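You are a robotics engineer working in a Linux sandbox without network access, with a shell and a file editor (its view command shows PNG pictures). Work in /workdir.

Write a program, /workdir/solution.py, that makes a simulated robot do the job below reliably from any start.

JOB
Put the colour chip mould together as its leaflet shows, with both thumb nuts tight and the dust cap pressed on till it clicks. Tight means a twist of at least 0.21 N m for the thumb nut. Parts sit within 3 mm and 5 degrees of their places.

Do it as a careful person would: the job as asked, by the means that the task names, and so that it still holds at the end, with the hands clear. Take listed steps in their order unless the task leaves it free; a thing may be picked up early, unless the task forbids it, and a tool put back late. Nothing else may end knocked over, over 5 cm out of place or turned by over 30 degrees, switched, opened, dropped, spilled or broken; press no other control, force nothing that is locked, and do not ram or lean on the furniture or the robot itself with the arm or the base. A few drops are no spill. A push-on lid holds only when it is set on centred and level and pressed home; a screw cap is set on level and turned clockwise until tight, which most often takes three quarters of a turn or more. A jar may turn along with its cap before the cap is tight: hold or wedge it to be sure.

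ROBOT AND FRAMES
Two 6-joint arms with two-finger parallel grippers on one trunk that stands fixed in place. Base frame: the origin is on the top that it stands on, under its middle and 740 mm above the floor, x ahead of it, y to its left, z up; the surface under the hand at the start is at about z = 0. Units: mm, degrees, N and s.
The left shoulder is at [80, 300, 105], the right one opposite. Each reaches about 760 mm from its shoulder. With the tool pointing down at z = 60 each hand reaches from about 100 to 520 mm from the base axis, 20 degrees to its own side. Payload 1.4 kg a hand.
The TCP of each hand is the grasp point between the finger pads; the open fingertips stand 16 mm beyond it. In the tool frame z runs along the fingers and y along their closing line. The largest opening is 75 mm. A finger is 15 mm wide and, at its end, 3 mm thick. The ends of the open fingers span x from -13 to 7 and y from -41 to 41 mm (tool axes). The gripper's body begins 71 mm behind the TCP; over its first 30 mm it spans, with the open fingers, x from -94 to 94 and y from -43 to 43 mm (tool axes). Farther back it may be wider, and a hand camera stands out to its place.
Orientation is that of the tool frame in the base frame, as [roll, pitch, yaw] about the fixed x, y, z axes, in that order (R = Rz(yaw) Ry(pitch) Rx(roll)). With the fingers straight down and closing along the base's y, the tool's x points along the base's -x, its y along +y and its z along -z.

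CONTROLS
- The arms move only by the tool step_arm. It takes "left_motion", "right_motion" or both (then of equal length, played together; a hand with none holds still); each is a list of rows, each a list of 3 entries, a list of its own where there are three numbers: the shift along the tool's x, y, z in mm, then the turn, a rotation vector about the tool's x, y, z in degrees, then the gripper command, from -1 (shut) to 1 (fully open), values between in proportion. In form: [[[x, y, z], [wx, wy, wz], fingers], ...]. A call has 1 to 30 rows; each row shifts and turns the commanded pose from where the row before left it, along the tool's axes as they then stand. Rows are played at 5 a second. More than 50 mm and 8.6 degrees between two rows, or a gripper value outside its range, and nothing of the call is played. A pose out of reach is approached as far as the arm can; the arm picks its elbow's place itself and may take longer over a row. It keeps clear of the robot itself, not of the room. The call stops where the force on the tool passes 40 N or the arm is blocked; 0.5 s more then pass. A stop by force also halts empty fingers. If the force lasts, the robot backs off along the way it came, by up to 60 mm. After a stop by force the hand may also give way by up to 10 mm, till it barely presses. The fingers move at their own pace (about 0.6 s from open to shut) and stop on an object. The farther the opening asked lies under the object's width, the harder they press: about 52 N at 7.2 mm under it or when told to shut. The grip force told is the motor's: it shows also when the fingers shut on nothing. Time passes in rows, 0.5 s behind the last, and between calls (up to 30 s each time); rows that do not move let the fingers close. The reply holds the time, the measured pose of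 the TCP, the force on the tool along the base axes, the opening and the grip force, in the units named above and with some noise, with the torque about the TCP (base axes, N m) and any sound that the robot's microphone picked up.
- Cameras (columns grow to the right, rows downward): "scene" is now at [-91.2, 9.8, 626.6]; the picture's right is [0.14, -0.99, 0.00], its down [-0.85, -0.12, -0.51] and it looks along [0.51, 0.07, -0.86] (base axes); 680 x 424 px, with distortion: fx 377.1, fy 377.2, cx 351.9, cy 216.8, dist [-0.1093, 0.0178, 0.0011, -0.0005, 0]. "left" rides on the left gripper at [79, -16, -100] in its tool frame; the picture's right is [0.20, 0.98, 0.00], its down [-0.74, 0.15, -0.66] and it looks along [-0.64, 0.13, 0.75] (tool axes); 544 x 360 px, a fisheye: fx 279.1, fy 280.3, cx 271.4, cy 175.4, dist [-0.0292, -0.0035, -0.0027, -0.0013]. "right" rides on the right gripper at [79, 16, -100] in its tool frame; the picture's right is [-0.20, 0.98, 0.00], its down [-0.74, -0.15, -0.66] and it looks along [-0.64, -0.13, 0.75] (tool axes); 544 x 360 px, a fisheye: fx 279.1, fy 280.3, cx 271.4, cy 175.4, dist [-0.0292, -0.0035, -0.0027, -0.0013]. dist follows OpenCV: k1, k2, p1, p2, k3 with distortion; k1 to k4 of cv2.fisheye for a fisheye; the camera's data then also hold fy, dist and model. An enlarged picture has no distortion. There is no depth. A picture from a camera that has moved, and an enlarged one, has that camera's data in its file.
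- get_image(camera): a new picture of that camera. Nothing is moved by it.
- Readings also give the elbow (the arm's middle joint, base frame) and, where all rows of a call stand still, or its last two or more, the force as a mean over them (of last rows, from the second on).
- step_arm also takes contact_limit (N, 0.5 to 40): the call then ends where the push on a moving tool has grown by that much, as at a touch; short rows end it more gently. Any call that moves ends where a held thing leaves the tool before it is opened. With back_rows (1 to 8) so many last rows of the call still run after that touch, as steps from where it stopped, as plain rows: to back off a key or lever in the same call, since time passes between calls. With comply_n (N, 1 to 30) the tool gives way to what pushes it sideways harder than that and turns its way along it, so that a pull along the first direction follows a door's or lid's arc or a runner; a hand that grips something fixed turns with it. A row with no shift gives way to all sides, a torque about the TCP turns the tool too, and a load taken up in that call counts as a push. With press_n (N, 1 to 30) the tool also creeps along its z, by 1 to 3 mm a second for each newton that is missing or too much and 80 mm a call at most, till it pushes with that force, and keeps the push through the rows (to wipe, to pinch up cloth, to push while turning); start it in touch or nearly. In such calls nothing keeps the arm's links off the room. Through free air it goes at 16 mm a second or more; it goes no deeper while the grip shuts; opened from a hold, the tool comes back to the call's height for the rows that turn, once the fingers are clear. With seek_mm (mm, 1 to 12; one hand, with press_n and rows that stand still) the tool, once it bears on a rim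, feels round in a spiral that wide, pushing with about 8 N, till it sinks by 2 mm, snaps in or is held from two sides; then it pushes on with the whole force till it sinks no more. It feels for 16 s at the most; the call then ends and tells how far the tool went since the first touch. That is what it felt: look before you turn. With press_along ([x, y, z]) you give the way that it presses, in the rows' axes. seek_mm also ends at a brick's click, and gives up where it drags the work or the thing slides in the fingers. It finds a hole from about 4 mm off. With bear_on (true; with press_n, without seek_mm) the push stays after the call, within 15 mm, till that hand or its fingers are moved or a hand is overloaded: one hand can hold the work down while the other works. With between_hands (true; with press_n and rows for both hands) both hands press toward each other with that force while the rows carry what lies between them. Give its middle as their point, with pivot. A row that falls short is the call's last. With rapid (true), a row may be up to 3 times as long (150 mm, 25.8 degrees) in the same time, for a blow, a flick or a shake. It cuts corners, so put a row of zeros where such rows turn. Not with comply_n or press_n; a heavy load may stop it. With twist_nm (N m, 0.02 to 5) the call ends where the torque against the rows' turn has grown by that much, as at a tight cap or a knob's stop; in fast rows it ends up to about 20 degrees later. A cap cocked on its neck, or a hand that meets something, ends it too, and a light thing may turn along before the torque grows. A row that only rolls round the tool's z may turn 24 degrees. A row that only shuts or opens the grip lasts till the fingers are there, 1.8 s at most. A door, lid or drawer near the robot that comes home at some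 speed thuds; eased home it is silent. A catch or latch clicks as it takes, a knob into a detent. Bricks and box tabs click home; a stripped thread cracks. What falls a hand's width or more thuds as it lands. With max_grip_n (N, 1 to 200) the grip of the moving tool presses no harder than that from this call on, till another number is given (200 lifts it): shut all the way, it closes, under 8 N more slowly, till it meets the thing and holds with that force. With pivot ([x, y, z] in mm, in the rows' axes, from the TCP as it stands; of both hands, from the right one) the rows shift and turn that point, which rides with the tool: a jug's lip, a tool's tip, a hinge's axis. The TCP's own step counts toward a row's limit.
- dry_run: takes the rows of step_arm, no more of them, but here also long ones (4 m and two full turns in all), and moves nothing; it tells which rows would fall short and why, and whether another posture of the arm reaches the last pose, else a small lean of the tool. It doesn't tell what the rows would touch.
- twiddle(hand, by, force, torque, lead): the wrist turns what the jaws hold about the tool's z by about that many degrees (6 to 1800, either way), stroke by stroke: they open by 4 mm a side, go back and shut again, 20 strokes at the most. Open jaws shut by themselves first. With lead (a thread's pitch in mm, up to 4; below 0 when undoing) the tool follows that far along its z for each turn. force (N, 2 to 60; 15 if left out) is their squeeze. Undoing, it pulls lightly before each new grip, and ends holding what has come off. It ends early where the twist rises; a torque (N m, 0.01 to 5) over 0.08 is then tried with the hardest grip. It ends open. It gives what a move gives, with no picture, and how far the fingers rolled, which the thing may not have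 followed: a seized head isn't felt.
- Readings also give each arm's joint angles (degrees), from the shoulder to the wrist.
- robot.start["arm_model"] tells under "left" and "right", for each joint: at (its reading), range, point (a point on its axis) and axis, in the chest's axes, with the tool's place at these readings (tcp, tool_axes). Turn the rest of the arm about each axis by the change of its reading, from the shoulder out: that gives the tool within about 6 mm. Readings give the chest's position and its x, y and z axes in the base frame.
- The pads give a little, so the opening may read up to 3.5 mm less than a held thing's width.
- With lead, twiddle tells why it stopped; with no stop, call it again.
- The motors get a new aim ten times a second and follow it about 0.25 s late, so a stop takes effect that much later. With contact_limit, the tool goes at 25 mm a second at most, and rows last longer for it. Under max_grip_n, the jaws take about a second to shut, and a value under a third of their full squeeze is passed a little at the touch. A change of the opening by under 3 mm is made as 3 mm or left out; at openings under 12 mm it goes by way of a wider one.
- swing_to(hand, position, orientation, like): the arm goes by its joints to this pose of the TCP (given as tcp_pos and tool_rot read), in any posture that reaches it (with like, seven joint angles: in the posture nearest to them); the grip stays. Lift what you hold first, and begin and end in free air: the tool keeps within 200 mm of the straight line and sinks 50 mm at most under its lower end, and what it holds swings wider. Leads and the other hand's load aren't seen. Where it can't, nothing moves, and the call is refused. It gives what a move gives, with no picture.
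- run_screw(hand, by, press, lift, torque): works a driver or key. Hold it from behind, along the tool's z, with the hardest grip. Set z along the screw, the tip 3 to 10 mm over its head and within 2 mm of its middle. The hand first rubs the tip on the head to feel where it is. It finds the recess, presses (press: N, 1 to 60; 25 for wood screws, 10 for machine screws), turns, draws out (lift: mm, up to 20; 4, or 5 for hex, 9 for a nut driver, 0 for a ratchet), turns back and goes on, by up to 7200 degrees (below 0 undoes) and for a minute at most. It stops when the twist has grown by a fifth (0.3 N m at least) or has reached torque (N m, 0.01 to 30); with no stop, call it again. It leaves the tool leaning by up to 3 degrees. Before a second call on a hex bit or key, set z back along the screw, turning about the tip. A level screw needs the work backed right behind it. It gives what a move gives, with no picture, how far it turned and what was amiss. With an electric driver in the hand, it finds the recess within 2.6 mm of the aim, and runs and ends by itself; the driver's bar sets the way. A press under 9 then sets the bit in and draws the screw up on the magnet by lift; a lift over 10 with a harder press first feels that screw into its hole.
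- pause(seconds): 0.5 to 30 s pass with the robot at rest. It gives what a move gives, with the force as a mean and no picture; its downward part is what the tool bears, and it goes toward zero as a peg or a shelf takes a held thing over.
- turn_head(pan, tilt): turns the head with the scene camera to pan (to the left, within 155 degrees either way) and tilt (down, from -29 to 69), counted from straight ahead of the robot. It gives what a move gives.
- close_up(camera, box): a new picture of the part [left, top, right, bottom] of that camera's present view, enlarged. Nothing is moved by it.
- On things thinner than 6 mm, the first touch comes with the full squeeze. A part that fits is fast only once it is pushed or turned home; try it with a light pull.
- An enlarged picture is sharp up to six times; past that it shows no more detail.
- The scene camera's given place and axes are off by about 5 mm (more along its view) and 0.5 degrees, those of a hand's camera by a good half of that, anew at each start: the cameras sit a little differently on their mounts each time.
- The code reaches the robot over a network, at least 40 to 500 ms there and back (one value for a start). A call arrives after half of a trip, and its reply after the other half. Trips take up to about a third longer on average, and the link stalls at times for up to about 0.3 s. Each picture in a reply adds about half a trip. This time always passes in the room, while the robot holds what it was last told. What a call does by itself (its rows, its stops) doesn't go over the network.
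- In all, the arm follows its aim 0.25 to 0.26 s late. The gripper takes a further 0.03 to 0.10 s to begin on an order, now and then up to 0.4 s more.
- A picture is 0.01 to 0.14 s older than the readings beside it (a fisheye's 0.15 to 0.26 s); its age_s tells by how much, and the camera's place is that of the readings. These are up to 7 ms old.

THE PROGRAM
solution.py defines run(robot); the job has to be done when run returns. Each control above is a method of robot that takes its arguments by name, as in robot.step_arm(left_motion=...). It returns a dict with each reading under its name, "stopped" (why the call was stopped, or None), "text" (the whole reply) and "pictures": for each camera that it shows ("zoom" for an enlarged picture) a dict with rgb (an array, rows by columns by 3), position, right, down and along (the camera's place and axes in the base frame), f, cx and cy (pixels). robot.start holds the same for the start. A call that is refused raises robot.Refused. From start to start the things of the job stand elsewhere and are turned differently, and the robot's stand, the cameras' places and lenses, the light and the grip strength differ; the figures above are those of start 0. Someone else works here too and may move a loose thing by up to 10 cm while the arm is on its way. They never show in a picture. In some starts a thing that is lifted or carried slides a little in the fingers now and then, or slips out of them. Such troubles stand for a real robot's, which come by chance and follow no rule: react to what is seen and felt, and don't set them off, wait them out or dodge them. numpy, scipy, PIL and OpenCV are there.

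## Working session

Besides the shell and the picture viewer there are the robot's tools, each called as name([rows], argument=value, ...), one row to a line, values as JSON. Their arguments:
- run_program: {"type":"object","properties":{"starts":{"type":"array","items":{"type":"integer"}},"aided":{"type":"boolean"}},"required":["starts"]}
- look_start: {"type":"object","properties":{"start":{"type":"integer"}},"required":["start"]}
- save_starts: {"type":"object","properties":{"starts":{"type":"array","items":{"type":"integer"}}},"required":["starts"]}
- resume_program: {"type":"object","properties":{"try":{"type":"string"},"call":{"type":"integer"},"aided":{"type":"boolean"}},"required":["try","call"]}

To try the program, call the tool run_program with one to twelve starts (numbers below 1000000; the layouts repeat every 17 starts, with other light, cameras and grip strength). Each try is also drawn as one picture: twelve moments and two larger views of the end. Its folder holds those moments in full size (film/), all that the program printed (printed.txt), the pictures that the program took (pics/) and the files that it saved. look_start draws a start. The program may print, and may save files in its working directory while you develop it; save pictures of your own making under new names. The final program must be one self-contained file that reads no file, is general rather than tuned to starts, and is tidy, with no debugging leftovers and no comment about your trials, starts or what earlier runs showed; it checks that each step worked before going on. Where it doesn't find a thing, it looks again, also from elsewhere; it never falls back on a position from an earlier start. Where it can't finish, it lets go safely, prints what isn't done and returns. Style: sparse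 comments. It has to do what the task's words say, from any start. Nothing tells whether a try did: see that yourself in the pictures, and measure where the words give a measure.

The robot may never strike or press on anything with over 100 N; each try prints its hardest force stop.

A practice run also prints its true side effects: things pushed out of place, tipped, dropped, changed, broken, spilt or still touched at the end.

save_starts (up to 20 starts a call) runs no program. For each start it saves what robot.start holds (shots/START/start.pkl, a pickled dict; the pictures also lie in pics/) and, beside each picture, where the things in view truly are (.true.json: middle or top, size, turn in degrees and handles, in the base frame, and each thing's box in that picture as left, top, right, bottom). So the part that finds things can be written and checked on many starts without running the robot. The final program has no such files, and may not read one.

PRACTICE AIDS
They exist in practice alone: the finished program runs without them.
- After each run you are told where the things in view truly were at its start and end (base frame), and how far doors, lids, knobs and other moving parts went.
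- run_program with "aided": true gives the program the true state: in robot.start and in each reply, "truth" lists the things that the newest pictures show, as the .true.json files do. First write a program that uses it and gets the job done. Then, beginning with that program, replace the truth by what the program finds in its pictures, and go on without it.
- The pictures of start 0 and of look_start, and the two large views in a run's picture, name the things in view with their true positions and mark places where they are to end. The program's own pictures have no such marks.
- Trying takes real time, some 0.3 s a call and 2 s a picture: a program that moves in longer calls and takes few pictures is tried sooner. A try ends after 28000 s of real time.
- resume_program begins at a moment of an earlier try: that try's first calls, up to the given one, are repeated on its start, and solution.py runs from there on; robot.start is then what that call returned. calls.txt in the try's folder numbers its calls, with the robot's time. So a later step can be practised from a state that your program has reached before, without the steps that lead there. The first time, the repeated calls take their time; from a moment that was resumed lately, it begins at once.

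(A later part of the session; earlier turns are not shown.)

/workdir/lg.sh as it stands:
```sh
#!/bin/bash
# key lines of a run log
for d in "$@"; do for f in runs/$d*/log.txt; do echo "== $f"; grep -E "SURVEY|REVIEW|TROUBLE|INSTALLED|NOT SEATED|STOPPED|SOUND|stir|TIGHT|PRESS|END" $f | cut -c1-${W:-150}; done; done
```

run_program(starts=[173,184,182,180,177,171,174,186], aided=true)

```text
start 173: the program ran to its end; ended at 2272 s after 1330 calls; force stops 0; side effects: none; picture: runs/040_start173/film.png
truly, at the start (base frame, mm): mould bolster middle [146.0, 131.0, 40.0], turned -87.0 degrees; cavity insert middle [256.0, 157.0, 21.0], turned 105.0 degrees; guide pin middle [447.0, 168.0, 29.0], turned 105.0 degrees; core pin middle [448.0, 246.0, 23.0], turned -121.0 degrees; cavity insert middle [154.0, 288.0, 19.0], turned -31.0 degrees; guide pin middle [451.0, 139.0, 29.0], turned -62.0 degrees; core pin middle [486.0, -138.0, 12.0], turned -46.0 degrees; runner block middle [335.0, 312.0, 21.0], turned -177.0 degrees; top plate middle [390.0, -5.0, 23.0], turned -90.0 degrees; sprue bush middle [384.0, -264.0, 25.0], turned -136.0 degrees; locating ring middle [321.0, -260.0, 14.0], turned -174.0 degrees; dust cap middle [157.0, -280.0, 13.0], turned 10.0 degrees; thumb nut middle [461.0, -230.0, 17.0], turned 57.0 degrees; thumb nut middle [231.0, -268.0, 17.0], turned -32.0 degrees; orange t-shirt middle [353.0, 464.0, 32.0], its own corners (two of the hem, then the upper outer ends) [[393.0, 417.0, 2.0], [353.0, 481.0, 1.0], [372.0, 575.0, 7.0], [422.0, 495.0, 13.0]], the middle of its top edge [374.0, 584.0, 4.0], 19% lying open; folded orange t-shirt middle [281.0, -428.0, 31.0], turned -89.0 degrees
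truly, at the end (base frame, mm): mould bolster middle [140.0, 131.0, 39.0], turned -90.0 degrees; cavity insert middle [142.0, 158.0, 28.0], turned 90.0 degrees; guide pin middle [125.0, 72.0, 34.0], turned 47.0 degrees; core pin middle [151.0, 93.0, 41.0], turned -120.0 degrees; guide pin middle [156.0, 188.0, 38.0], turned -146.0 degrees; core pin middle [129.0, 167.0, 38.0], turned 24.0 degrees; runner block middle [142.0, 130.0, 28.0], turned -90.0 degrees; top plate middle [138.0, 130.0, 48.0], turned -90.0 degrees; locating ring middle [135.0, 130.0, 60.0], turned 57.0 degrees; dust cap middle [134.0, 130.0, 75.0], turned -16.0 degrees; thumb nut middle [137.0, 211.0, 64.0], turned 124.0 degrees; thumb nut middle [137.0, 51.0, 63.0], turned -57.0 degrees; orange t-shirt middle [353.0, 464.0, 32.0], its own corners (two of the hem, then the upper outer ends) [[393.0, 417.0, 2.0], [353.0, 481.0, 1.0], [372.0, 575.0, 7.0], [422.0, 495.0, 13.0]], the middle of its top edge [374.0, 584.0, 4.0], 19% lying open; folded orange t-shirt middle [281.0, -428.0, 31.0], turned -89.0 degrees; folded orange t-shirt middle [279.0, -436.0, 10.0], turned -91.0 degrees; air compressor power switch middle [615.0, 666.0, 43.0], turned to -0.0 degrees (shut 0.0, open 50.0)
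truly, parts that move: air compressor power switch turns from 0 (shut) to 50 (open) degrees: -0 at the start, -0 to -0 on the way, -0 at the end
The mould is together, its nuts are tight and the cap has clicked.

start 184: the program ran to its end; ended at 2036 s after 1435 calls; force stops 0; side effects: none; picture: runs/040_start184/film.png
truly, at the start (base frame, mm): mould bolster middle [245.0, 15.0, 42.0], turned -90.0 degrees; cavity insert middle [327.0, 312.0, 21.0], turned -179.0 degrees; guide pin middle [426.0, 128.0, 29.0], turned 27.0 degrees; core pin middle [461.0, 320.0, 23.0], turned 162.0 degrees; cavity insert middle [189.0, 328.0, 21.0], turned -129.0 degrees; guide pin middle [440.0, 287.0, 29.0], turned -55.0 degrees; core pin middle [479.0, 118.0, 5.0], turned -123.0 degrees; runner block middle [152.0, 107.0, 18.0], turned -120.0 degrees; top plate middle [390.0, -5.0, 23.0], turned -90.0 degrees; sprue bush middle [459.0, -267.0, 25.0], turned 70.0 degrees; locating ring middle [450.0, -198.0, 14.0], turned 14.0 degrees; dust cap middle [338.0, -249.0, 16.0], turned -114.0 degrees; thumb nut middle [168.0, -243.0, 17.0], turned -60.0 degrees; thumb nut middle [257.0, -176.0, 17.0], turned -173.0 degrees; orange t-shirt middle [353.0, 464.0, 32.0], its own corners (two of the hem, then the upper outer ends) [[393.0, 417.0, 2.0], [353.0, 481.0, 1.0], [372.0, 575.0, 7.0], [422.0, 495.0, 13.0]], the middle of its top edge [374.0, 584.0, 4.0], 19% lying open; folded orange t-shirt middle [281.0, -428.0, 31.0], turned -89.0 degrees
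truly, at the end (base frame, mm): mould bolster middle [245.0, 16.0, 42.0], turned -91.0 degrees; cavity insert middle [245.0, 45.0, 31.0], turned 90.0 degrees; guide pin middle [228.0, -42.0, 39.0], turned -7.0 degrees; core pin middle [234.0, 54.0, 43.0], turned 142.0 degrees; cavity insert middle [244.0, -11.0, 31.0], turned -91.0 degrees; guide pin middle [261.0, 74.0, 39.0], turned -149.0 degrees; core pin middle [256.0, -20.0, 42.0], turned 87.0 degrees; top plate middle [244.0, 16.0, 51.0], turned -91.0 degrees; locating ring middle [244.0, 17.0, 63.0], turned 65.0 degrees; dust cap middle [244.0, 17.0, 78.0], turned -74.0 degrees; thumb nut middle [245.0, 96.0, 67.0], turned 166.0 degrees; thumb nut middle [244.0, -64.0, 67.0], turned 165.0 degrees; orange t-shirt middle [353.0, 464.0, 32.0], its own corners (two of the hem, then the upper outer ends) [[393.0, 417.0, 2.0], [353.0, 481.0, 1.0], [372.0, 575.0, 7.0], [422.0, 495.0, 13.0]], the middle of its top edge [374.0, 584.0, 4.0], 19% lying open; folded orange t-shirt middle [281.0, -428.0, 31.0], turned -89.0 degrees; folded orange t-shirt middle [279.0, -436.0, 10.0], turned -91.0 degrees; air compressor power switch middle [615.0, 666.0, 43.0], turned to -0.0 degrees (shut 0.0, open 50.0)
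truly, parts that move: air compressor power switch turns from 0 (shut) to 50 (open) degrees: -0 at the start, -0 to -0 on the way, -0 at the end
The mould is together, its nuts are tight and the cap has clicked.

start 182: the program ran to its end; ended at 1630 s after 1192 calls; force stops 0; side effects: none; picture: runs/040_start182/film.png
truly, at the start (base frame, mm): mould bolster middle [245.0, 15.0, 42.0], turned -90.0 degrees; cavity insert middle [190.0, 209.0, 21.0], turned 89.0 degrees; guide pin middle [427.0, 290.0, 29.0], turned 134.0 degrees; core pin middle [480.0, 254.0, 5.0], turned 90.0 degrees; cavity insert middle [158.0, 318.0, 19.0], turned 171.0 degrees; guide pin middle [473.0, 307.0, 21.0], turned -180.0 degrees; core pin middle [449.0, 51.0, 23.0], turned 0.0 degrees; runner block middle [264.0, 282.0, 21.0], turned 27.0 degrees; top plate middle [390.0, -5.0, 23.0], turned -90.0 degrees; sprue bush middle [167.0, -193.0, 25.0], turned 7.0 degrees; locating ring middle [437.0, -226.0, 14.0], turned -5.0 degrees; dust cap middle [380.0, -216.0, 16.0], turned -173.0 degrees; thumb nut middle [173.0, -112.0, 17.0], turned -58.0 degrees; thumb nut middle [275.0, -263.0, 17.0], turned -54.0 degrees; orange t-shirt middle [353.0, 464.0, 32.0], its own corners (two of the hem, then the upper outer ends) [[393.0, 417.0, 2.0], [353.0, 481.0, 1.0], [372.0, 575.0, 7.0], [422.0, 495.0, 13.0]], the middle of its top edge [374.0, 584.0, 4.0], 19% lying open; folded orange t-shirt middle [281.0, -428.0, 31.0], turned -89.0 degrees
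truly, at the end (base frame, mm): mould bolster middle [245.0, 16.0, 42.0], turned -90.0 degrees; cavity insert middle [245.0, 44.0, 31.0], turned 90.0 degrees; guide pin middle [228.0, -42.0, 39.0], turned 75.0 degrees; core pin middle [256.0, -21.0, 42.0], turned -121.0 degrees; cavity insert middle [244.0, -13.0, 31.0], turned -90.0 degrees; guide pin middle [261.0, 74.0, 39.0], turned 88.0 degrees; core pin middle [234.0, 53.0, 43.0], turned 44.0 degrees; runner block middle [244.0, 16.0, 31.0], turned -91.0 degrees; top plate middle [245.0, 16.0, 51.0], turned -90.0 degrees; locating ring middle [245.0, 17.0, 63.0], turned 90.0 degrees; dust cap middle [244.0, 16.0, 78.0], turned -137.0 degrees; thumb nut middle [245.0, 96.0, 67.0], turned 5.0 degrees; thumb nut middle [244.0, -64.0, 67.0], turned -32.0 degrees; orange t-shirt middle [353.0, 464.0, 32.0], its own corners (two of the hem, then the upper outer ends) [[393.0, 417.0, 2.0], [353.0, 481.0, 1.0], [372.0, 575.0, 7.0], [422.0, 495.0, 13.0]], the middle of its top edge [374.0, 584.0, 4.0], 19% lying open; folded orange t-shirt middle [281.0, -428.0, 31.0], turned -89.0 degrees; folded orange t-shirt middle [279.0, -436.0, 10.0], turned -91.0 degrees
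The mould is together, its nuts are tight and the cap has clicked.

start 180: the program ran to its end; ended at 1782 s after 1085 calls; force stops 0; side effects: none; picture: runs/040_start180/film.png
truly, at the start (base frame, mm): mould bolster middle [244.0, 28.0, 42.0], turned -90.0 degrees; guide pin middle [487.0, 268.0, 6.0], turned 95.0 degrees; core pin middle [168.0, -35.0, 23.0], turned 71.0 degrees; cavity insert middle [332.0, 288.0, 21.0], turned -166.0 degrees; guide pin middle [473.0, 300.0, 21.0], turned 126.0 degrees; core pin middle [187.0, -64.0, 23.0], turned 18.0 degrees; runner block middle [280.0, 257.0, 21.0], turned 16.0 degrees; top plate middle [389.0, 7.0, 23.0], turned -90.0 degrees; sprue bush middle [435.0, -119.0, 25.0], turned 166.0 degrees; locating ring middle [356.0, -234.0, 14.0], turned 8.0 degrees; dust cap middle [195.0, -217.0, 16.0], turned -108.0 degrees; thumb nut middle [446.0, -164.0, 17.0], turned -103.0 degrees; thumb nut middle [289.0, -241.0, 17.0], turned -34.0 degrees; orange t-shirt middle [353.0, 464.0, 32.0], its own corners (two of the hem, then the upper outer ends) [[393.0, 417.0, 2.0], [353.0, 481.0, 1.0], [372.0, 575.0, 7.0], [422.0, 495.0, 13.0]], the middle of its top edge [374.0, 584.0, 4.0], 19% lying open; folded orange t-shirt middle [281.0, -428.0, 31.0], turned -89.0 degrees; folded orange t-shirt middle [279.0, -436.0, 10.0], turned -91.0 degrees
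truly, at the end (base frame, mm): mould bolster middle [243.0, 29.0, 42.0], turned -91.0 degrees; cavity insert middle [243.0, 0.0, 31.0], turned -91.0 degrees; guide pin middle [226.0, -29.0, 39.0], turned 16.0 degrees; core pin middle [233.0, 66.0, 43.0], turned 134.0 degrees; cavity insert middle [244.0, 57.0, 31.0], turned 89.0 degrees; guide pin middle [260.0, 86.0, 39.0], turned 38.0 degrees; core pin middle [254.0, -9.0, 42.0], turned -6.0 degrees; runner block middle [243.0, 29.0, 31.0], turned -91.0 degrees; top plate middle [243.0, 28.0, 51.0], turned -91.0 degrees; locating ring middle [244.0, 29.0, 63.0], turned 56.0 degrees; dust cap middle [243.0, 28.0, 78.0], turned -137.0 degrees; thumb nut middle [242.0, -51.0, 67.0], turned -117.0 degrees; thumb nut middle [244.0, 109.0, 67.0], turned -6.0 degrees; folded orange t-shirt middle [281.0, -428.0, 31.0], turned -89.0 degrees; orange t-shirt middle [354.0, 463.0, 31.0], its own corners (two of the hem, then the upper outer ends) [[393.0, 417.0, 2.0], [353.0, 481.0, 1.0], [371.0, 575.0, 6.0], [422.0, 494.0, 13.0]], the middle of its top edge [374.0, 583.0, 4.0], 19% lying open; folded orange t-shirt middle [279.0, -436.0, 10.0], turned -91.0 degrees
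The mould is together, its nuts are tight and the cap has clicked.

start 177: the program ran to its end; ended at 2123 s after 1555 calls; force stops 0; side effects: none; picture: runs/040_start177/film.png
truly, at the start (base frame, mm): mould bolster middle [245.0, -85.0, 42.0], turned -90.0 degrees; cavity insert middle [80.0, -52.0, 13.0], turned 140.0 degrees; guide pin middle [444.0, -30.0, 29.0], turned 99.0 degrees; core pin middle [457.0, 148.0, 23.0], turned 41.0 degrees; cavity insert middle [152.0, 22.0, 18.0], turned 46.0 degrees; guide pin middle [486.0, 175.0, 6.0], turned -90.0 degrees; core pin middle [473.0, -178.0, 15.0], turned -80.0 degrees; runner block middle [264.0, 154.0, 21.0], turned -73.0 degrees; top plate middle [390.0, -105.0, 23.0], turned -90.0 degrees; sprue bush middle [454.0, -234.0, 25.0], turned -95.0 degrees; locating ring middle [259.0, -372.0, 14.0], turned 79.0 degrees; thumb nut middle [453.0, -421.0, 14.0], turned 178.0 degrees; thumb nut middle [174.0, -153.0, 17.0], turned -55.0 degrees; orange t-shirt middle [353.0, 364.0, 32.0], its own corners (two of the hem, then the upper outer ends) [[393.0, 317.0, 2.0], [353.0, 381.0, 1.0], [372.0, 475.0, 7.0], [422.0, 395.0, 13.0]], the middle of its top edge [374.0, 484.0, 4.0], 19% lying open; blue kit board middle [315.0, -85.0, 12.0], turned -90.0 degrees; mould leaflet middle [590.0, -102.0, 133.0], turned -90.0 degrees
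truly, at the end (base frame, mm): mould bolster middle [245.0, -84.0, 42.0], turned -90.0 degrees; guide pin middle [228.0, -142.0, 39.0], turned 170.0 degrees; core pin middle [234.0, -47.0, 43.0], turned 48.0 degrees; guide pin middle [261.0, -26.0, 39.0], turned -13.0 degrees; core pin middle [256.0, -120.0, 42.0], turned -29.0 degrees; runner block middle [245.0, -84.0, 31.0], turned -90.0 degrees; top plate middle [245.0, -83.0, 51.0], turned -90.0 degrees; locating ring middle [245.0, -83.0, 63.0], turned 97.0 degrees; dust cap middle [246.0, -83.0, 78.0], turned 137.0 degrees; thumb nut middle [245.0, -4.0, 67.0], turned -177.0 degrees; thumb nut middle [244.0, -164.0, 67.0], turned 141.0 degrees; orange t-shirt middle [353.0, 364.0, 32.0], its own corners (two of the hem, then the upper outer ends) [[393.0, 317.0, 2.0], [353.0, 381.0, 1.0], [372.0, 475.0, 7.0], [422.0, 395.0, 13.0]], the middle of its top edge [374.0, 484.0, 4.0], 19% lying open; folded orange t-shirt middle [280.0, -528.0, 31.0], turned -89.0 degrees; folded orange t-shirt middle [278.0, -536.0, 10.0], turned -91.0 degrees; air compressor power switch middle [615.0, 566.0, 43.0], turned to -0.0 degrees (shut 0.0, open 50.0)
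truly, parts that move: air compressor power switch turns from 0 (shut) to 50 (open) degrees: -0 at the start, -0 to -0 on the way, -0 at the end
The mould is together, its nuts are tight and the cap has clicked.

start 171: the program crashed; ended at 2379 s after 1763 calls; force stops 3, the hardest at 41 N; side effects: mould cavity1 is still touched; picture: runs/040_start171/film.png
truly, at the start (base frame, mm): mould bolster middle [245.0, -35.0, 42.0], turned -90.0 degrees; cavity insert middle [107.0, 52.0, 13.0], turned 94.0 degrees; guide pin middle [413.0, 312.0, 7.0], turned 1.0 degrees; core pin middle [446.0, 185.0, 23.0], turned 66.0 degrees; cavity insert middle [322.0, 119.0, 21.0], turned 153.0 degrees; guide pin middle [456.0, 151.0, 29.0], turned 101.0 degrees; core pin middle [483.0, 234.0, 5.0], turned 90.0 degrees; runner block middle [189.0, 270.0, 21.0], turned -165.0 degrees; top plate middle [390.0, -55.0, 23.0], turned -90.0 degrees; sprue bush middle [444.0, 112.0, 25.0], turned -137.0 degrees; locating ring middle [171.0, -207.0, 14.0], turned 16.0 degrees; dust cap middle [166.0, -146.0, 16.0], turned 124.0 degrees; thumb nut middle [247.0, -267.0, 17.0], turned 45.0 degrees; thumb nut middle [338.0, -249.0, 17.0], turned -87.0 degrees; orange t-shirt middle [353.0, 414.0, 32.0], its own corners (two of the hem, then the upper outer ends) [[393.0, 367.0, 2.0], [353.0, 431.0, 1.0], [372.0, 525.0, 7.0], [422.0, 445.0, 13.0]], the middle of its top edge [374.0, 534.0, 4.0], 18% lying open; folded orange t-shirt middle [281.0, -478.0, 31.0], turned -89.0 degrees
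truly, at the end (base frame, mm): mould bolster middle [247.0, -32.0, 42.0], turned -90.0 degrees; cavity insert middle [247.0, -3.0, 31.0], turned 90.0 degrees; guide pin middle [413.0, 312.0, 7.0], turned 1.0 degrees; core pin middle [447.0, 186.0, 23.0], turned 66.0 degrees; cavity insert middle [247.0, 3.0, 57.0], turned 89.0 degrees; guide pin middle [457.0, 152.0, 29.0], turned 101.0 degrees; core pin middle [483.0, 234.0, 5.0], turned 90.0 degrees; runner block middle [247.0, -34.0, 28.0], turned 138.0 degrees; top plate middle [396.0, -56.0, 23.0], turned -81.0 degrees; sprue bush middle [445.0, 113.0, 25.0], turned -137.0 degrees; locating ring middle [171.0, -206.0, 14.0], turned 15.0 degrees; dust cap middle [167.0, -145.0, 16.0], turned 124.0 degrees; thumb nut middle [247.0, -266.0, 17.0], turned 45.0 degrees; thumb nut middle [338.0, -248.0, 17.0], turned -87.0 degrees; blue kit board middle [316.0, -34.0, 12.0], turned -90.0 degrees; orange t-shirt middle [353.0, 414.0, 32.0], its own corners (two of the hem, then the upper outer ends) [[393.0, 367.0, 2.0], [353.0, 431.0, 1.0], [372.0, 525.0, 7.0], [422.0, 445.0, 13.0]], the middle of its top edge [374.0, 534.0, 4.0], 18% lying open
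too many troubles

start 174: the program ran to its end; ended at 1665 s after 1092 calls; force stops 0; side effects: none; picture: runs/040_start174/film.png
truly, at the start (base frame, mm): mould bolster middle [245.0, 15.0, 42.0], turned -90.0 degrees; cavity insert middle [265.0, 240.0, 21.0], turned 43.0 degrees; guide pin middle [446.0, 298.0, 29.0], turned -15.0 degrees; core pin middle [452.0, 54.0, 23.0], turned -49.0 degrees; cavity insert middle [168.0, 241.0, 21.0], turned -110.0 degrees; guide pin middle [444.0, 177.0, 29.0], turned 179.0 degrees; core pin middle [473.0, 306.0, 15.0], turned 165.0 degrees; runner block middle [167.0, 116.0, 21.0], turned 76.0 degrees; top plate middle [390.0, -5.0, 23.0], turned -90.0 degrees; sprue bush middle [311.0, -270.0, 25.0], turned 28.0 degrees; locating ring middle [398.0, -187.0, 14.0], turned -170.0 degrees; dust cap middle [458.0, 12.0, 16.0], turned 130.0 degrees; thumb nut middle [149.0, -42.0, 12.0], turned 124.0 degrees; thumb nut middle [169.0, -166.0, 17.0], turned -84.0 degrees; orange t-shirt middle [353.0, 464.0, 32.0], its own corners (two of the hem, then the upper outer ends) [[393.0, 417.0, 2.0], [353.0, 481.0, 1.0], [372.0, 575.0, 7.0], [422.0, 495.0, 13.0]], the middle of its top edge [374.0, 584.0, 4.0], 19% lying open; folded orange t-shirt middle [281.0, -428.0, 31.0], turned -89.0 degrees
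truly, at the end (base frame, mm): mould bolster middle [245.0, 15.0, 42.0], turned -90.0 degrees; cavity insert middle [245.0, -13.0, 31.0], turned -90.0 degrees; guide pin middle [229.0, -42.0, 39.0], turned -70.0 degrees; core pin middle [256.0, -22.0, 42.0], turned -63.0 degrees; cavity insert middle [245.0, 43.0, 31.0], turned 90.0 degrees; guide pin middle [262.0, 74.0, 39.0], turned 105.0 degrees; core pin middle [234.0, 52.0, 42.0], turned 139.0 degrees; runner block middle [245.0, 15.0, 31.0], turned 90.0 degrees; top plate middle [246.0, 16.0, 51.0], turned -90.0 degrees; locating ring middle [247.0, 15.0, 63.0], turned 177.0 degrees; dust cap middle [246.0, 15.0, 78.0], turned 99.0 degrees; thumb nut middle [245.0, -65.0, 67.0], turned -145.0 degrees; thumb nut middle [245.0, 95.0, 67.0], turned -76.0 degrees; orange t-shirt middle [353.0, 464.0, 32.0], its own corners (two of the hem, then the upper outer ends) [[393.0, 417.0, 2.0], [353.0, 481.0, 1.0], [372.0, 575.0, 7.0], [422.0, 495.0, 13.0]], the middle of its top edge [374.0, 584.0, 4.0], 19% lying open; folded orange t-shirt middle [281.0, -428.0, 31.0], turned -89.0 degrees; folded orange t-shirt middle [279.0, -436.0, 10.0], turned -91.0 degrees
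The mould is together, its nuts are tight and the cap has clicked.

start 186: the program ran to its end; ended at 1819 s after 971 calls; force stops 0; side effects: none; picture: runs/040_start186/film.png
truly, at the start (base frame, mm): mould bolster middle [242.0, -67.0, 42.0], turned -91.0 degrees; cavity insert middle [146.0, 31.0, 18.0], turned 105.0 degrees; guide pin middle [428.0, 143.0, 29.0], turned -46.0 degrees; core pin middle [456.0, -115.0, 23.0], turned -71.0 degrees; cavity insert middle [289.0, 137.0, 21.0], turned 48.0 degrees; guide pin middle [454.0, 178.0, 29.0], turned -92.0 degrees; core pin middle [476.0, -80.0, 5.0], turned 90.0 degrees; runner block middle [224.0, 122.0, 21.0], turned 32.0 degrees; top plate middle [386.0, -90.0, 23.0], turned -91.0 degrees; sprue bush middle [440.0, 8.0, 25.0], turned -103.0 degrees; locating ring middle [328.0, -330.0, 14.0], turned -43.0 degrees; dust cap middle [455.0, -286.0, 16.0], turned 72.0 degrees; thumb nut middle [167.0, -106.0, 17.0], turned 88.0 degrees; thumb nut middle [260.0, -287.0, 17.0], turned -156.0 degrees; orange t-shirt middle [353.0, 364.0, 32.0], its own corners (two of the hem, then the upper outer ends) [[393.0, 317.0, 2.0], [353.0, 381.0, 1.0], [372.0, 475.0, 7.0], [422.0, 395.0, 13.0]], the middle of its top edge [374.0, 484.0, 4.0], 19% lying open; blue kit board middle [312.0, -69.0, 12.0], turned -91.0 degrees
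truly, at the end (base frame, mm): mould bolster middle [242.0, -67.0, 42.0], turned -91.0 degrees; cavity insert middle [241.0, -94.0, 31.0], turned -91.0 degrees; guide pin middle [225.0, -124.0, 39.0], turned -82.0 degrees; core pin middle [252.0, -103.0, 42.0], turned -74.0 degrees; cavity insert middle [242.0, -38.0, 31.0], turned 89.0 degrees; guide pin middle [259.0, -9.0, 39.0], turned -146.0 degrees; core pin middle [231.0, -29.0, 43.0], turned -152.0 degrees; top plate middle [243.0, -67.0, 51.0], turned -91.0 degrees; sprue bush middle [243.0, -66.0, 62.0], turned -84.0 degrees; locating ring middle [243.0, -66.0, 63.0], turned 24.0 degrees; dust cap middle [244.0, -66.0, 79.0], turned 175.0 degrees; thumb nut middle [240.0, -147.0, 67.0], turned -76.0 degrees; thumb nut middle [244.0, 13.0, 67.0], turned -30.0 degrees; orange t-shirt middle [353.0, 364.0, 32.0], its own corners (two of the hem, then the upper outer ends) [[393.0, 317.0, 2.0], [353.0, 381.0, 1.0], [372.0, 475.0, 7.0], [422.0, 395.0, 13.0]], the middle of its top edge [374.0, 484.0, 4.0], 19% lying open; folded orange t-shirt middle [281.0, -528.0, 31.0], turned -89.0 degrees; folded orange t-shirt middle [279.0, -536.0, 10.0], turned -91.0 degrees
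The mould is together, its nuts are tight and the cap has clicked.
```

```bash
cd /workdir && W=200 ./lg.sh 040_start171 | head -80
```

```text
== runs/040_start171/log.txt
  420 SURVEY missing [] off [ 6.7 -4.5 -0. ]
  579 INSTALLED runner block [-0.7 -0.2 -0.  -0.   0.  -0.1] clock 187.7 call 125
  597 TROUBLE the cavity insert is not where it was call 133 in ['install', 'approach', 'inspect']
  628   STOPPED stopped in row 6 (left hand): the held thing left the tool; the commanded pose is now the measured one
  628 TROUBLE the left arm was stopped: stopped in row 6 (left hand): the held thing left the tool; the commanded pose is now the measured one call 153 in ['install', 'insert', 'travel', 'reach', 'tra
  718   stir 3.5
  757   stir 3.5
  785 NOT SEATED cavity insert [-2.6  0.5 -1.8  2.4  0.9 -0.4] clock 311.7 call 221
  789 NOT SEATED cavity insert [-2.1 -1.  -2.4  0.1 -0.8  0.2] clock 314.7 call 224
  795 NOT SEATED cavity insert [-2.1  0.6 -2.1 -0.5 -0.2  0.1] clock 319.2 call 227
  804 NOT SEATED cavity insert [-4.1  1.   0.7  1.8 -0.3 -0. ] clock 327.5 call 231
  815 TROUBLE the cavity insert is not where it was call 235 in ['install', 'approach', 'inspect']
  911   stir 3.5
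  977   stir 3.5
 1043   stir 3.5
 1107   stir 3.5
 1173   stir 3.5
 1233   STOPPED stopped in row 4 (left hand): the force on the tool passed its limit at 40 N (the readings are from after the stop); the commanded pose is now the measured one
 1233 TROUBLE the left arm was stopped: stopped in row 4 (left hand): the force on the tool passed its limit at 40 N (the readings are from after the stop); the commanded pose is now the measured one 
 1335   stir 3.5
 1385   stir 3.5
 1449   STOPPED stopped in row 2 (left hand): the force on the tool passed its limit at 41 N (the readings are from after the stop); the commanded pose is now the measured one
 1449 TROUBLE the left arm was stopped: stopped in row 2 (left hand): the force on the tool passed its limit at 41 N (the readings are from after the stop); the commanded pose is now the measured one 
 1461   STOPPED stopped in row 3 (left hand): the held thing left the tool; the commanded pose is now the measured one
 1461 TROUBLE the left arm was stopped: stopped in row 3 (left hand): the held thing left the tool; the commanded pose is now the measured one call 453 in ['recover', 'free_hands', 'put_back', 'lower'
 1564   stir 3.5
 1578   stir 2
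 1588   stir 2
 1598   stir 2
 1644   stir 3.5
 1681   stir 3.5
 1696 TROUBLE the cavity insert has slid too far in the fingers call 561 in ['install', 'insert']
 1782   stir 3.5
 1820   stir 3.5
 1856   stir 3.5
 1893   stir 3.5
 1930   stir 3.5
 1967   stir 3.5
 2012   stir 3.5
 2046   stir 3.5
 2056 TROUBLE the cavity insert does not go in call 707 in ['install', 'insert']
 2130   stir 3.5
 2158   stir 3.5
 2193   stir 3.5
 2226   stir 3.5
 2258   stir 3.5
 2286   stir 3.5
 2316   stir 3.5
 2348   stir 3.5
 2359 TROUBLE the cavity insert does not go in call 858 in ['install', 'insert']
 2477   stir 3.5
 2505   stir 3.5
 2542   stir 3.5
 2576   stir 3.5
 2607   stir 3.5
 2635   stir 3.5
 2648 TROUBLE the cavity insert has slid too far in the fingers call 1008 in ['install', 'insert']
 2725   stir 3.5
 2740 TROUBLE the cavity insert has slid too far in the fingers call 1062 in ['install', 'insert']
 2811   stir 3.5
 2837   stir 3.5
 2867   stir 3.5
 2898   stir 3.5
 2927   stir 3.5
 2954   stir 3.5
 2981   stir 3.5
 3011   stir 3.5
 3021 TROUBLE the cavity insert does not go in call 1205 in ['install', 'insert']
 3129   stir 3.5
 3154   stir 3.5
 3181   stir 3.5
 3208   stir 3.5
 3218   stir 3.5
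 3247   stir 3.5
 3275   stir 3.5
 3303   stir 3.5
 3331   stir 3.5
 3341 TROUBLE the cavity insert does not go in call 1390 in ['install', 'insert']
 3415   stir 3.5
```

```bash
cd /workdir && for s in 173 184 182 180 177 174 186; do W=170 ./lg.sh 040_start$s | grep -E "==|TROUBLE|NOT SEATED|END|TIGHT|PRESS|SURVEY"; done
```

```text
== runs/040_start173/log.txt
  373 SURVEY missing [] off [ 7.7 -0.5  0. ]
  591 TROUBLE the cavity insert is not where it was call 141 in ['install', 'approach', 'inspect']
 3010 TIGHT left 100 turned 2249 [0.04, 0.01, 0.01, -0.05, -0.03, 0.02, 0.08, 0.16, 0.23, 0.26, 0.31, 0.36, 0.37, 0.42]
 3039 TIGHT left 30 turned 2137 [0.42, 0.02, 0.02, 0.0, 0.0, -0.05, 0.0, 0.04, 0.0, -0.01, -0.03, 0.25, 0.3, 0.42]
 3064 TIGHT left 30 turned 2269 [0.42, 0.05, -0.02, -0.04, 0.03, -0.01, 0.02, 0.02, 0.07, 0.01, -0.05, 0.23, 0.25, 0.44]
 3364 PRESS True [-0.2 -0.  17.4]
 3364 END None cpu 290 clock 2257.4 calls 1324
== runs/040_start184/log.txt
  356 SURVEY missing [] off [ 3.9 -7.1  0. ] FALSE core pin [ 31.2 -35.5  25.9]
 1135 TROUBLE the core pin is not where it was call 605 in ['install', 'approach', 'inspect']
 1316 TROUBLE the core pin is not where it was call 682 in ['install', 'approach', 'inspect']
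 2567 TIGHT right 100 turned 2303 [0.29, 0.3, 0.2, 0.1, 0.29, 0.38, 0.32, 0.37, 0.36, 0.26, 0.24, 0.16, 0.23, 0.42]
 2628 TIGHT left 100 turned 2177 [-0.03, -0.02, 0.24, 0.31, 0.34, 0.38, 0.38, 0.4, 0.36, 0.28, 0.27, 0.14, 0.2, 0.41]
 2658 TIGHT right 100 turned 2318 [0.0, 0.01, 0.01, -0.02, -0.03, 0.0, 0.01, 0.02, -0.02, -0.01, 0.01, 0.0, 0.21, 0.46]
 2922 PRESS True [-0.6 -0.8 18.7]
 2922 END None cpu 253 clock 1773.4 calls 1428
== runs/040_start182/log.txt
  322 SURVEY missing [] off [ 6.3 -3.   0.1] FALSE guide pin [164.5 254.1  11.9]
  419 TROUBLE the runner block is not where it was call 90 in ['install', 'approach', 'inspect']
 1259 TROUBLE the guide pin is not where it was call 619 in ['install', 'approach', 'inspect']
 2218 TIGHT right 100 turned 2229 [0.03, 0.06, 0.06, 0.04, 0.07, 0.06, 0.06, 0.13, 0.17, 0.16, 0.25, 0.33, 0.32, 0.43]
 2261 TIGHT left 100 turned 2153 [0.04, 0.01, -0.04, 0.02, -0.04, 0.0, 0.02, 0.2, 0.2, 0.33, 0.34, 0.35, 0.39, 0.43]
 2301 TIGHT right 100 turned 2277 [0.01, -0.02, 0.02, -0.01, -0.01, 0.01, 0.02, 0.12, 0.27, 0.37, 0.41, 0.0, 0.25, 0.04]
 2531 PRESS True [-0.4  0.4 18.2]
 2531 END None cpu 213 clock 1615.9 calls 1185
== runs/040_start180/log.txt
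  436 SURVEY missing ['cavity insert'] off [6.  0.3 0. ]
 2481 TIGHT right 100 turned 2238 [0.08, 0.05, 0.04, 0.07, 0.1, 0.08, 0.13, 0.19, 0.23, 0.3, 0.33, 0.39, 0.41, 0.42]
 2525 TIGHT left 100 turned 2162 [-0.02, 0.03, 0.0, 0.01, 0.02, 0.07, 0.23, 0.3, 0.28, 0.3, 0.19, 0.22, 0.36, 0.46]
 2555 TIGHT right 100 turned 2258 [-0.02, 0.0, -0.01, 0.02, 0.02, -0.04, -0.04, 0.04, -0.01, -0.01, -0.01, 0.17, 0.25, 0.44]
 2940 PRESS True [ 0.3 -1.2 19.5]
 2940 END None cpu 231 clock 1764.7 calls 1078
== runs/040_start177/log.txt
  349 SURVEY missing ['dust cap'] off [ 3.9 -2.2  0. ]
  877 NOT SEATED cavity insert [-2.2  0.   2.  -0.6 -0.4  0. ] clock 378.8 call 280
  882 NOT SEATED cavity insert [-2.2 -0.8  2.4 -0.3  0.6  0.4] clock 381.9 call 284
  887 NOT SEATED cavity insert [-1.7  0.6  2.8  0.4  0.2  0.2] clock 386.2 call 287
  896 NOT SEATED cavity insert [-2.7  0.3  0.9 -0.1  0.3  0.3] clock 394.1 call 291
  926 TROUBLE the cavity insert is not where it was call 312 in ['install', 'approach', 'inspect']
 1614 TROUBLE the cavity insert does not go in call 599 in ['install', 'insert']
 1649 NOT SEATED cavity insert [-0.3 -0.5  2.8  0.6  0.7  0.1] clock 841.5 call 620
 1653 NOT SEATED cavity insert [-0.1  0.2  3.2  0.3  0.1  0. ] clock 846.0 call 623
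 2822 TIGHT right 100 turned 2249 [0.01, 0.06, 0.07, 0.06, 0.03, 0.07, 0.07, 0.11, 0.13, 0.23, 0.1, 0.25, 0.31, 0.45]
 2856 TIGHT right 100 turned 2149 [0.01, -0.02, -0.02, -0.02, 0.0, 0.0, 0.02, -0.03, 0.21, 0.24, 0.35, 0.39, 0.39, 0.45]
 2875 TIGHT right 100 turned 2270 [0.39, 0.45, 0.07, 0.0, -0.02, -0.01, -0.02, -0.02, 0.02, 0.0, 0.03, 0.2, 0.23, 0.44]
 3071 TROUBLE the dust cap is not where it was call 1468 in ['install', 'approach']
 3153 PRESS True [-0.  -0.1 17.3]
 3153 END None cpu 235 clock 1583.4 calls 1548
== runs/040_start174/log.txt
  393 SURVEY missing [] off [1.8 3.5 0. ]
  531 NOT SEATED runner block [-1.3  0.3 -3.3 -0.1 -0.4  1.1] clock 173.7 call 117
  535 NOT SEATED runner block [-2.2 -1.2 -2.  -1.3  0.6  0.4] clock 176.5 call 120
  540 NOT SEATED runner block [-2.1  0.8 -2.1  1.1  1.7  1.8] clock 181.2 call 123
  549 NOT SEATED runner block [-3.4 -0.2 -0.7  0.  -0.6  1.4] clock 189.4 call 127
  555 TROUBLE the runner block is not where it was call 131 in ['install', 'approach', 'inspect']
  629 TROUBLE the runner block is not where it was call 167 in ['install', 'approach', 'inspect']
 2364 TIGHT right 100 turned 2228 [0.0, -0.01, 0.02, 0.03, 0.03, 0.01, 0.05, 0.08, 0.2, 0.13, 0.17, 0.3, 0.37, 0.44]
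 2432 TIGHT left 100 turned 2204 [-0.04, 0.09, 0.1, 0.09, 0.11, 0.19, 0.17, 0.27, 0.25, 0.31, 0.36, 0.4, 0.41, 0.44]
 2462 TIGHT right 100 turned 2248 [0.01, -0.04, 0.01, 0.0, -0.01, 0.03, 0.03, -0.01, 0.03, 0.03, -0.04, -0.04, 0.03, 0.43]
 2711 PRESS True [ 0.7 -0.4 18.2]
 2711 END None cpu 236 clock 1648.4 calls 1085
== runs/040_start186/log.txt
  378 SURVEY missing [] off [5.7 4.6 0. ] FALSE guide pin [423.8 145.9  40.7]
  469 TROUBLE the runner block is not where it was call 87 in ['install', 'approach', 'inspect']
 2399 TIGHT right 100 turned 2330 [0.38, 0.37, 0.36, 0.32, 0.25, 0.17, 0.06, -0.02, 0.0, -0.01, -0.01, 0.01, 0.03, 0.27]
 2454 TIGHT right 100 turned 2178 [0.0, 0.0, -0.01, 0.11, 0.37, 0.37, 0.37, 0.33, 0.33, 0.33, 0.26, 0.08, 0.28, -0.01]
 2482 TIGHT right 100 turned 2354 [0.0, 0.01, -0.02, -0.03, 0.01, 0.01, 0.0, 0.0, -0.01, 0.02, -0.05, 0.17, 0.19, 0.43]
 2717 PRESS True [-0.2  0.7 18.2]
 2717 END None cpu 197 clock 887.5 calls 964
```

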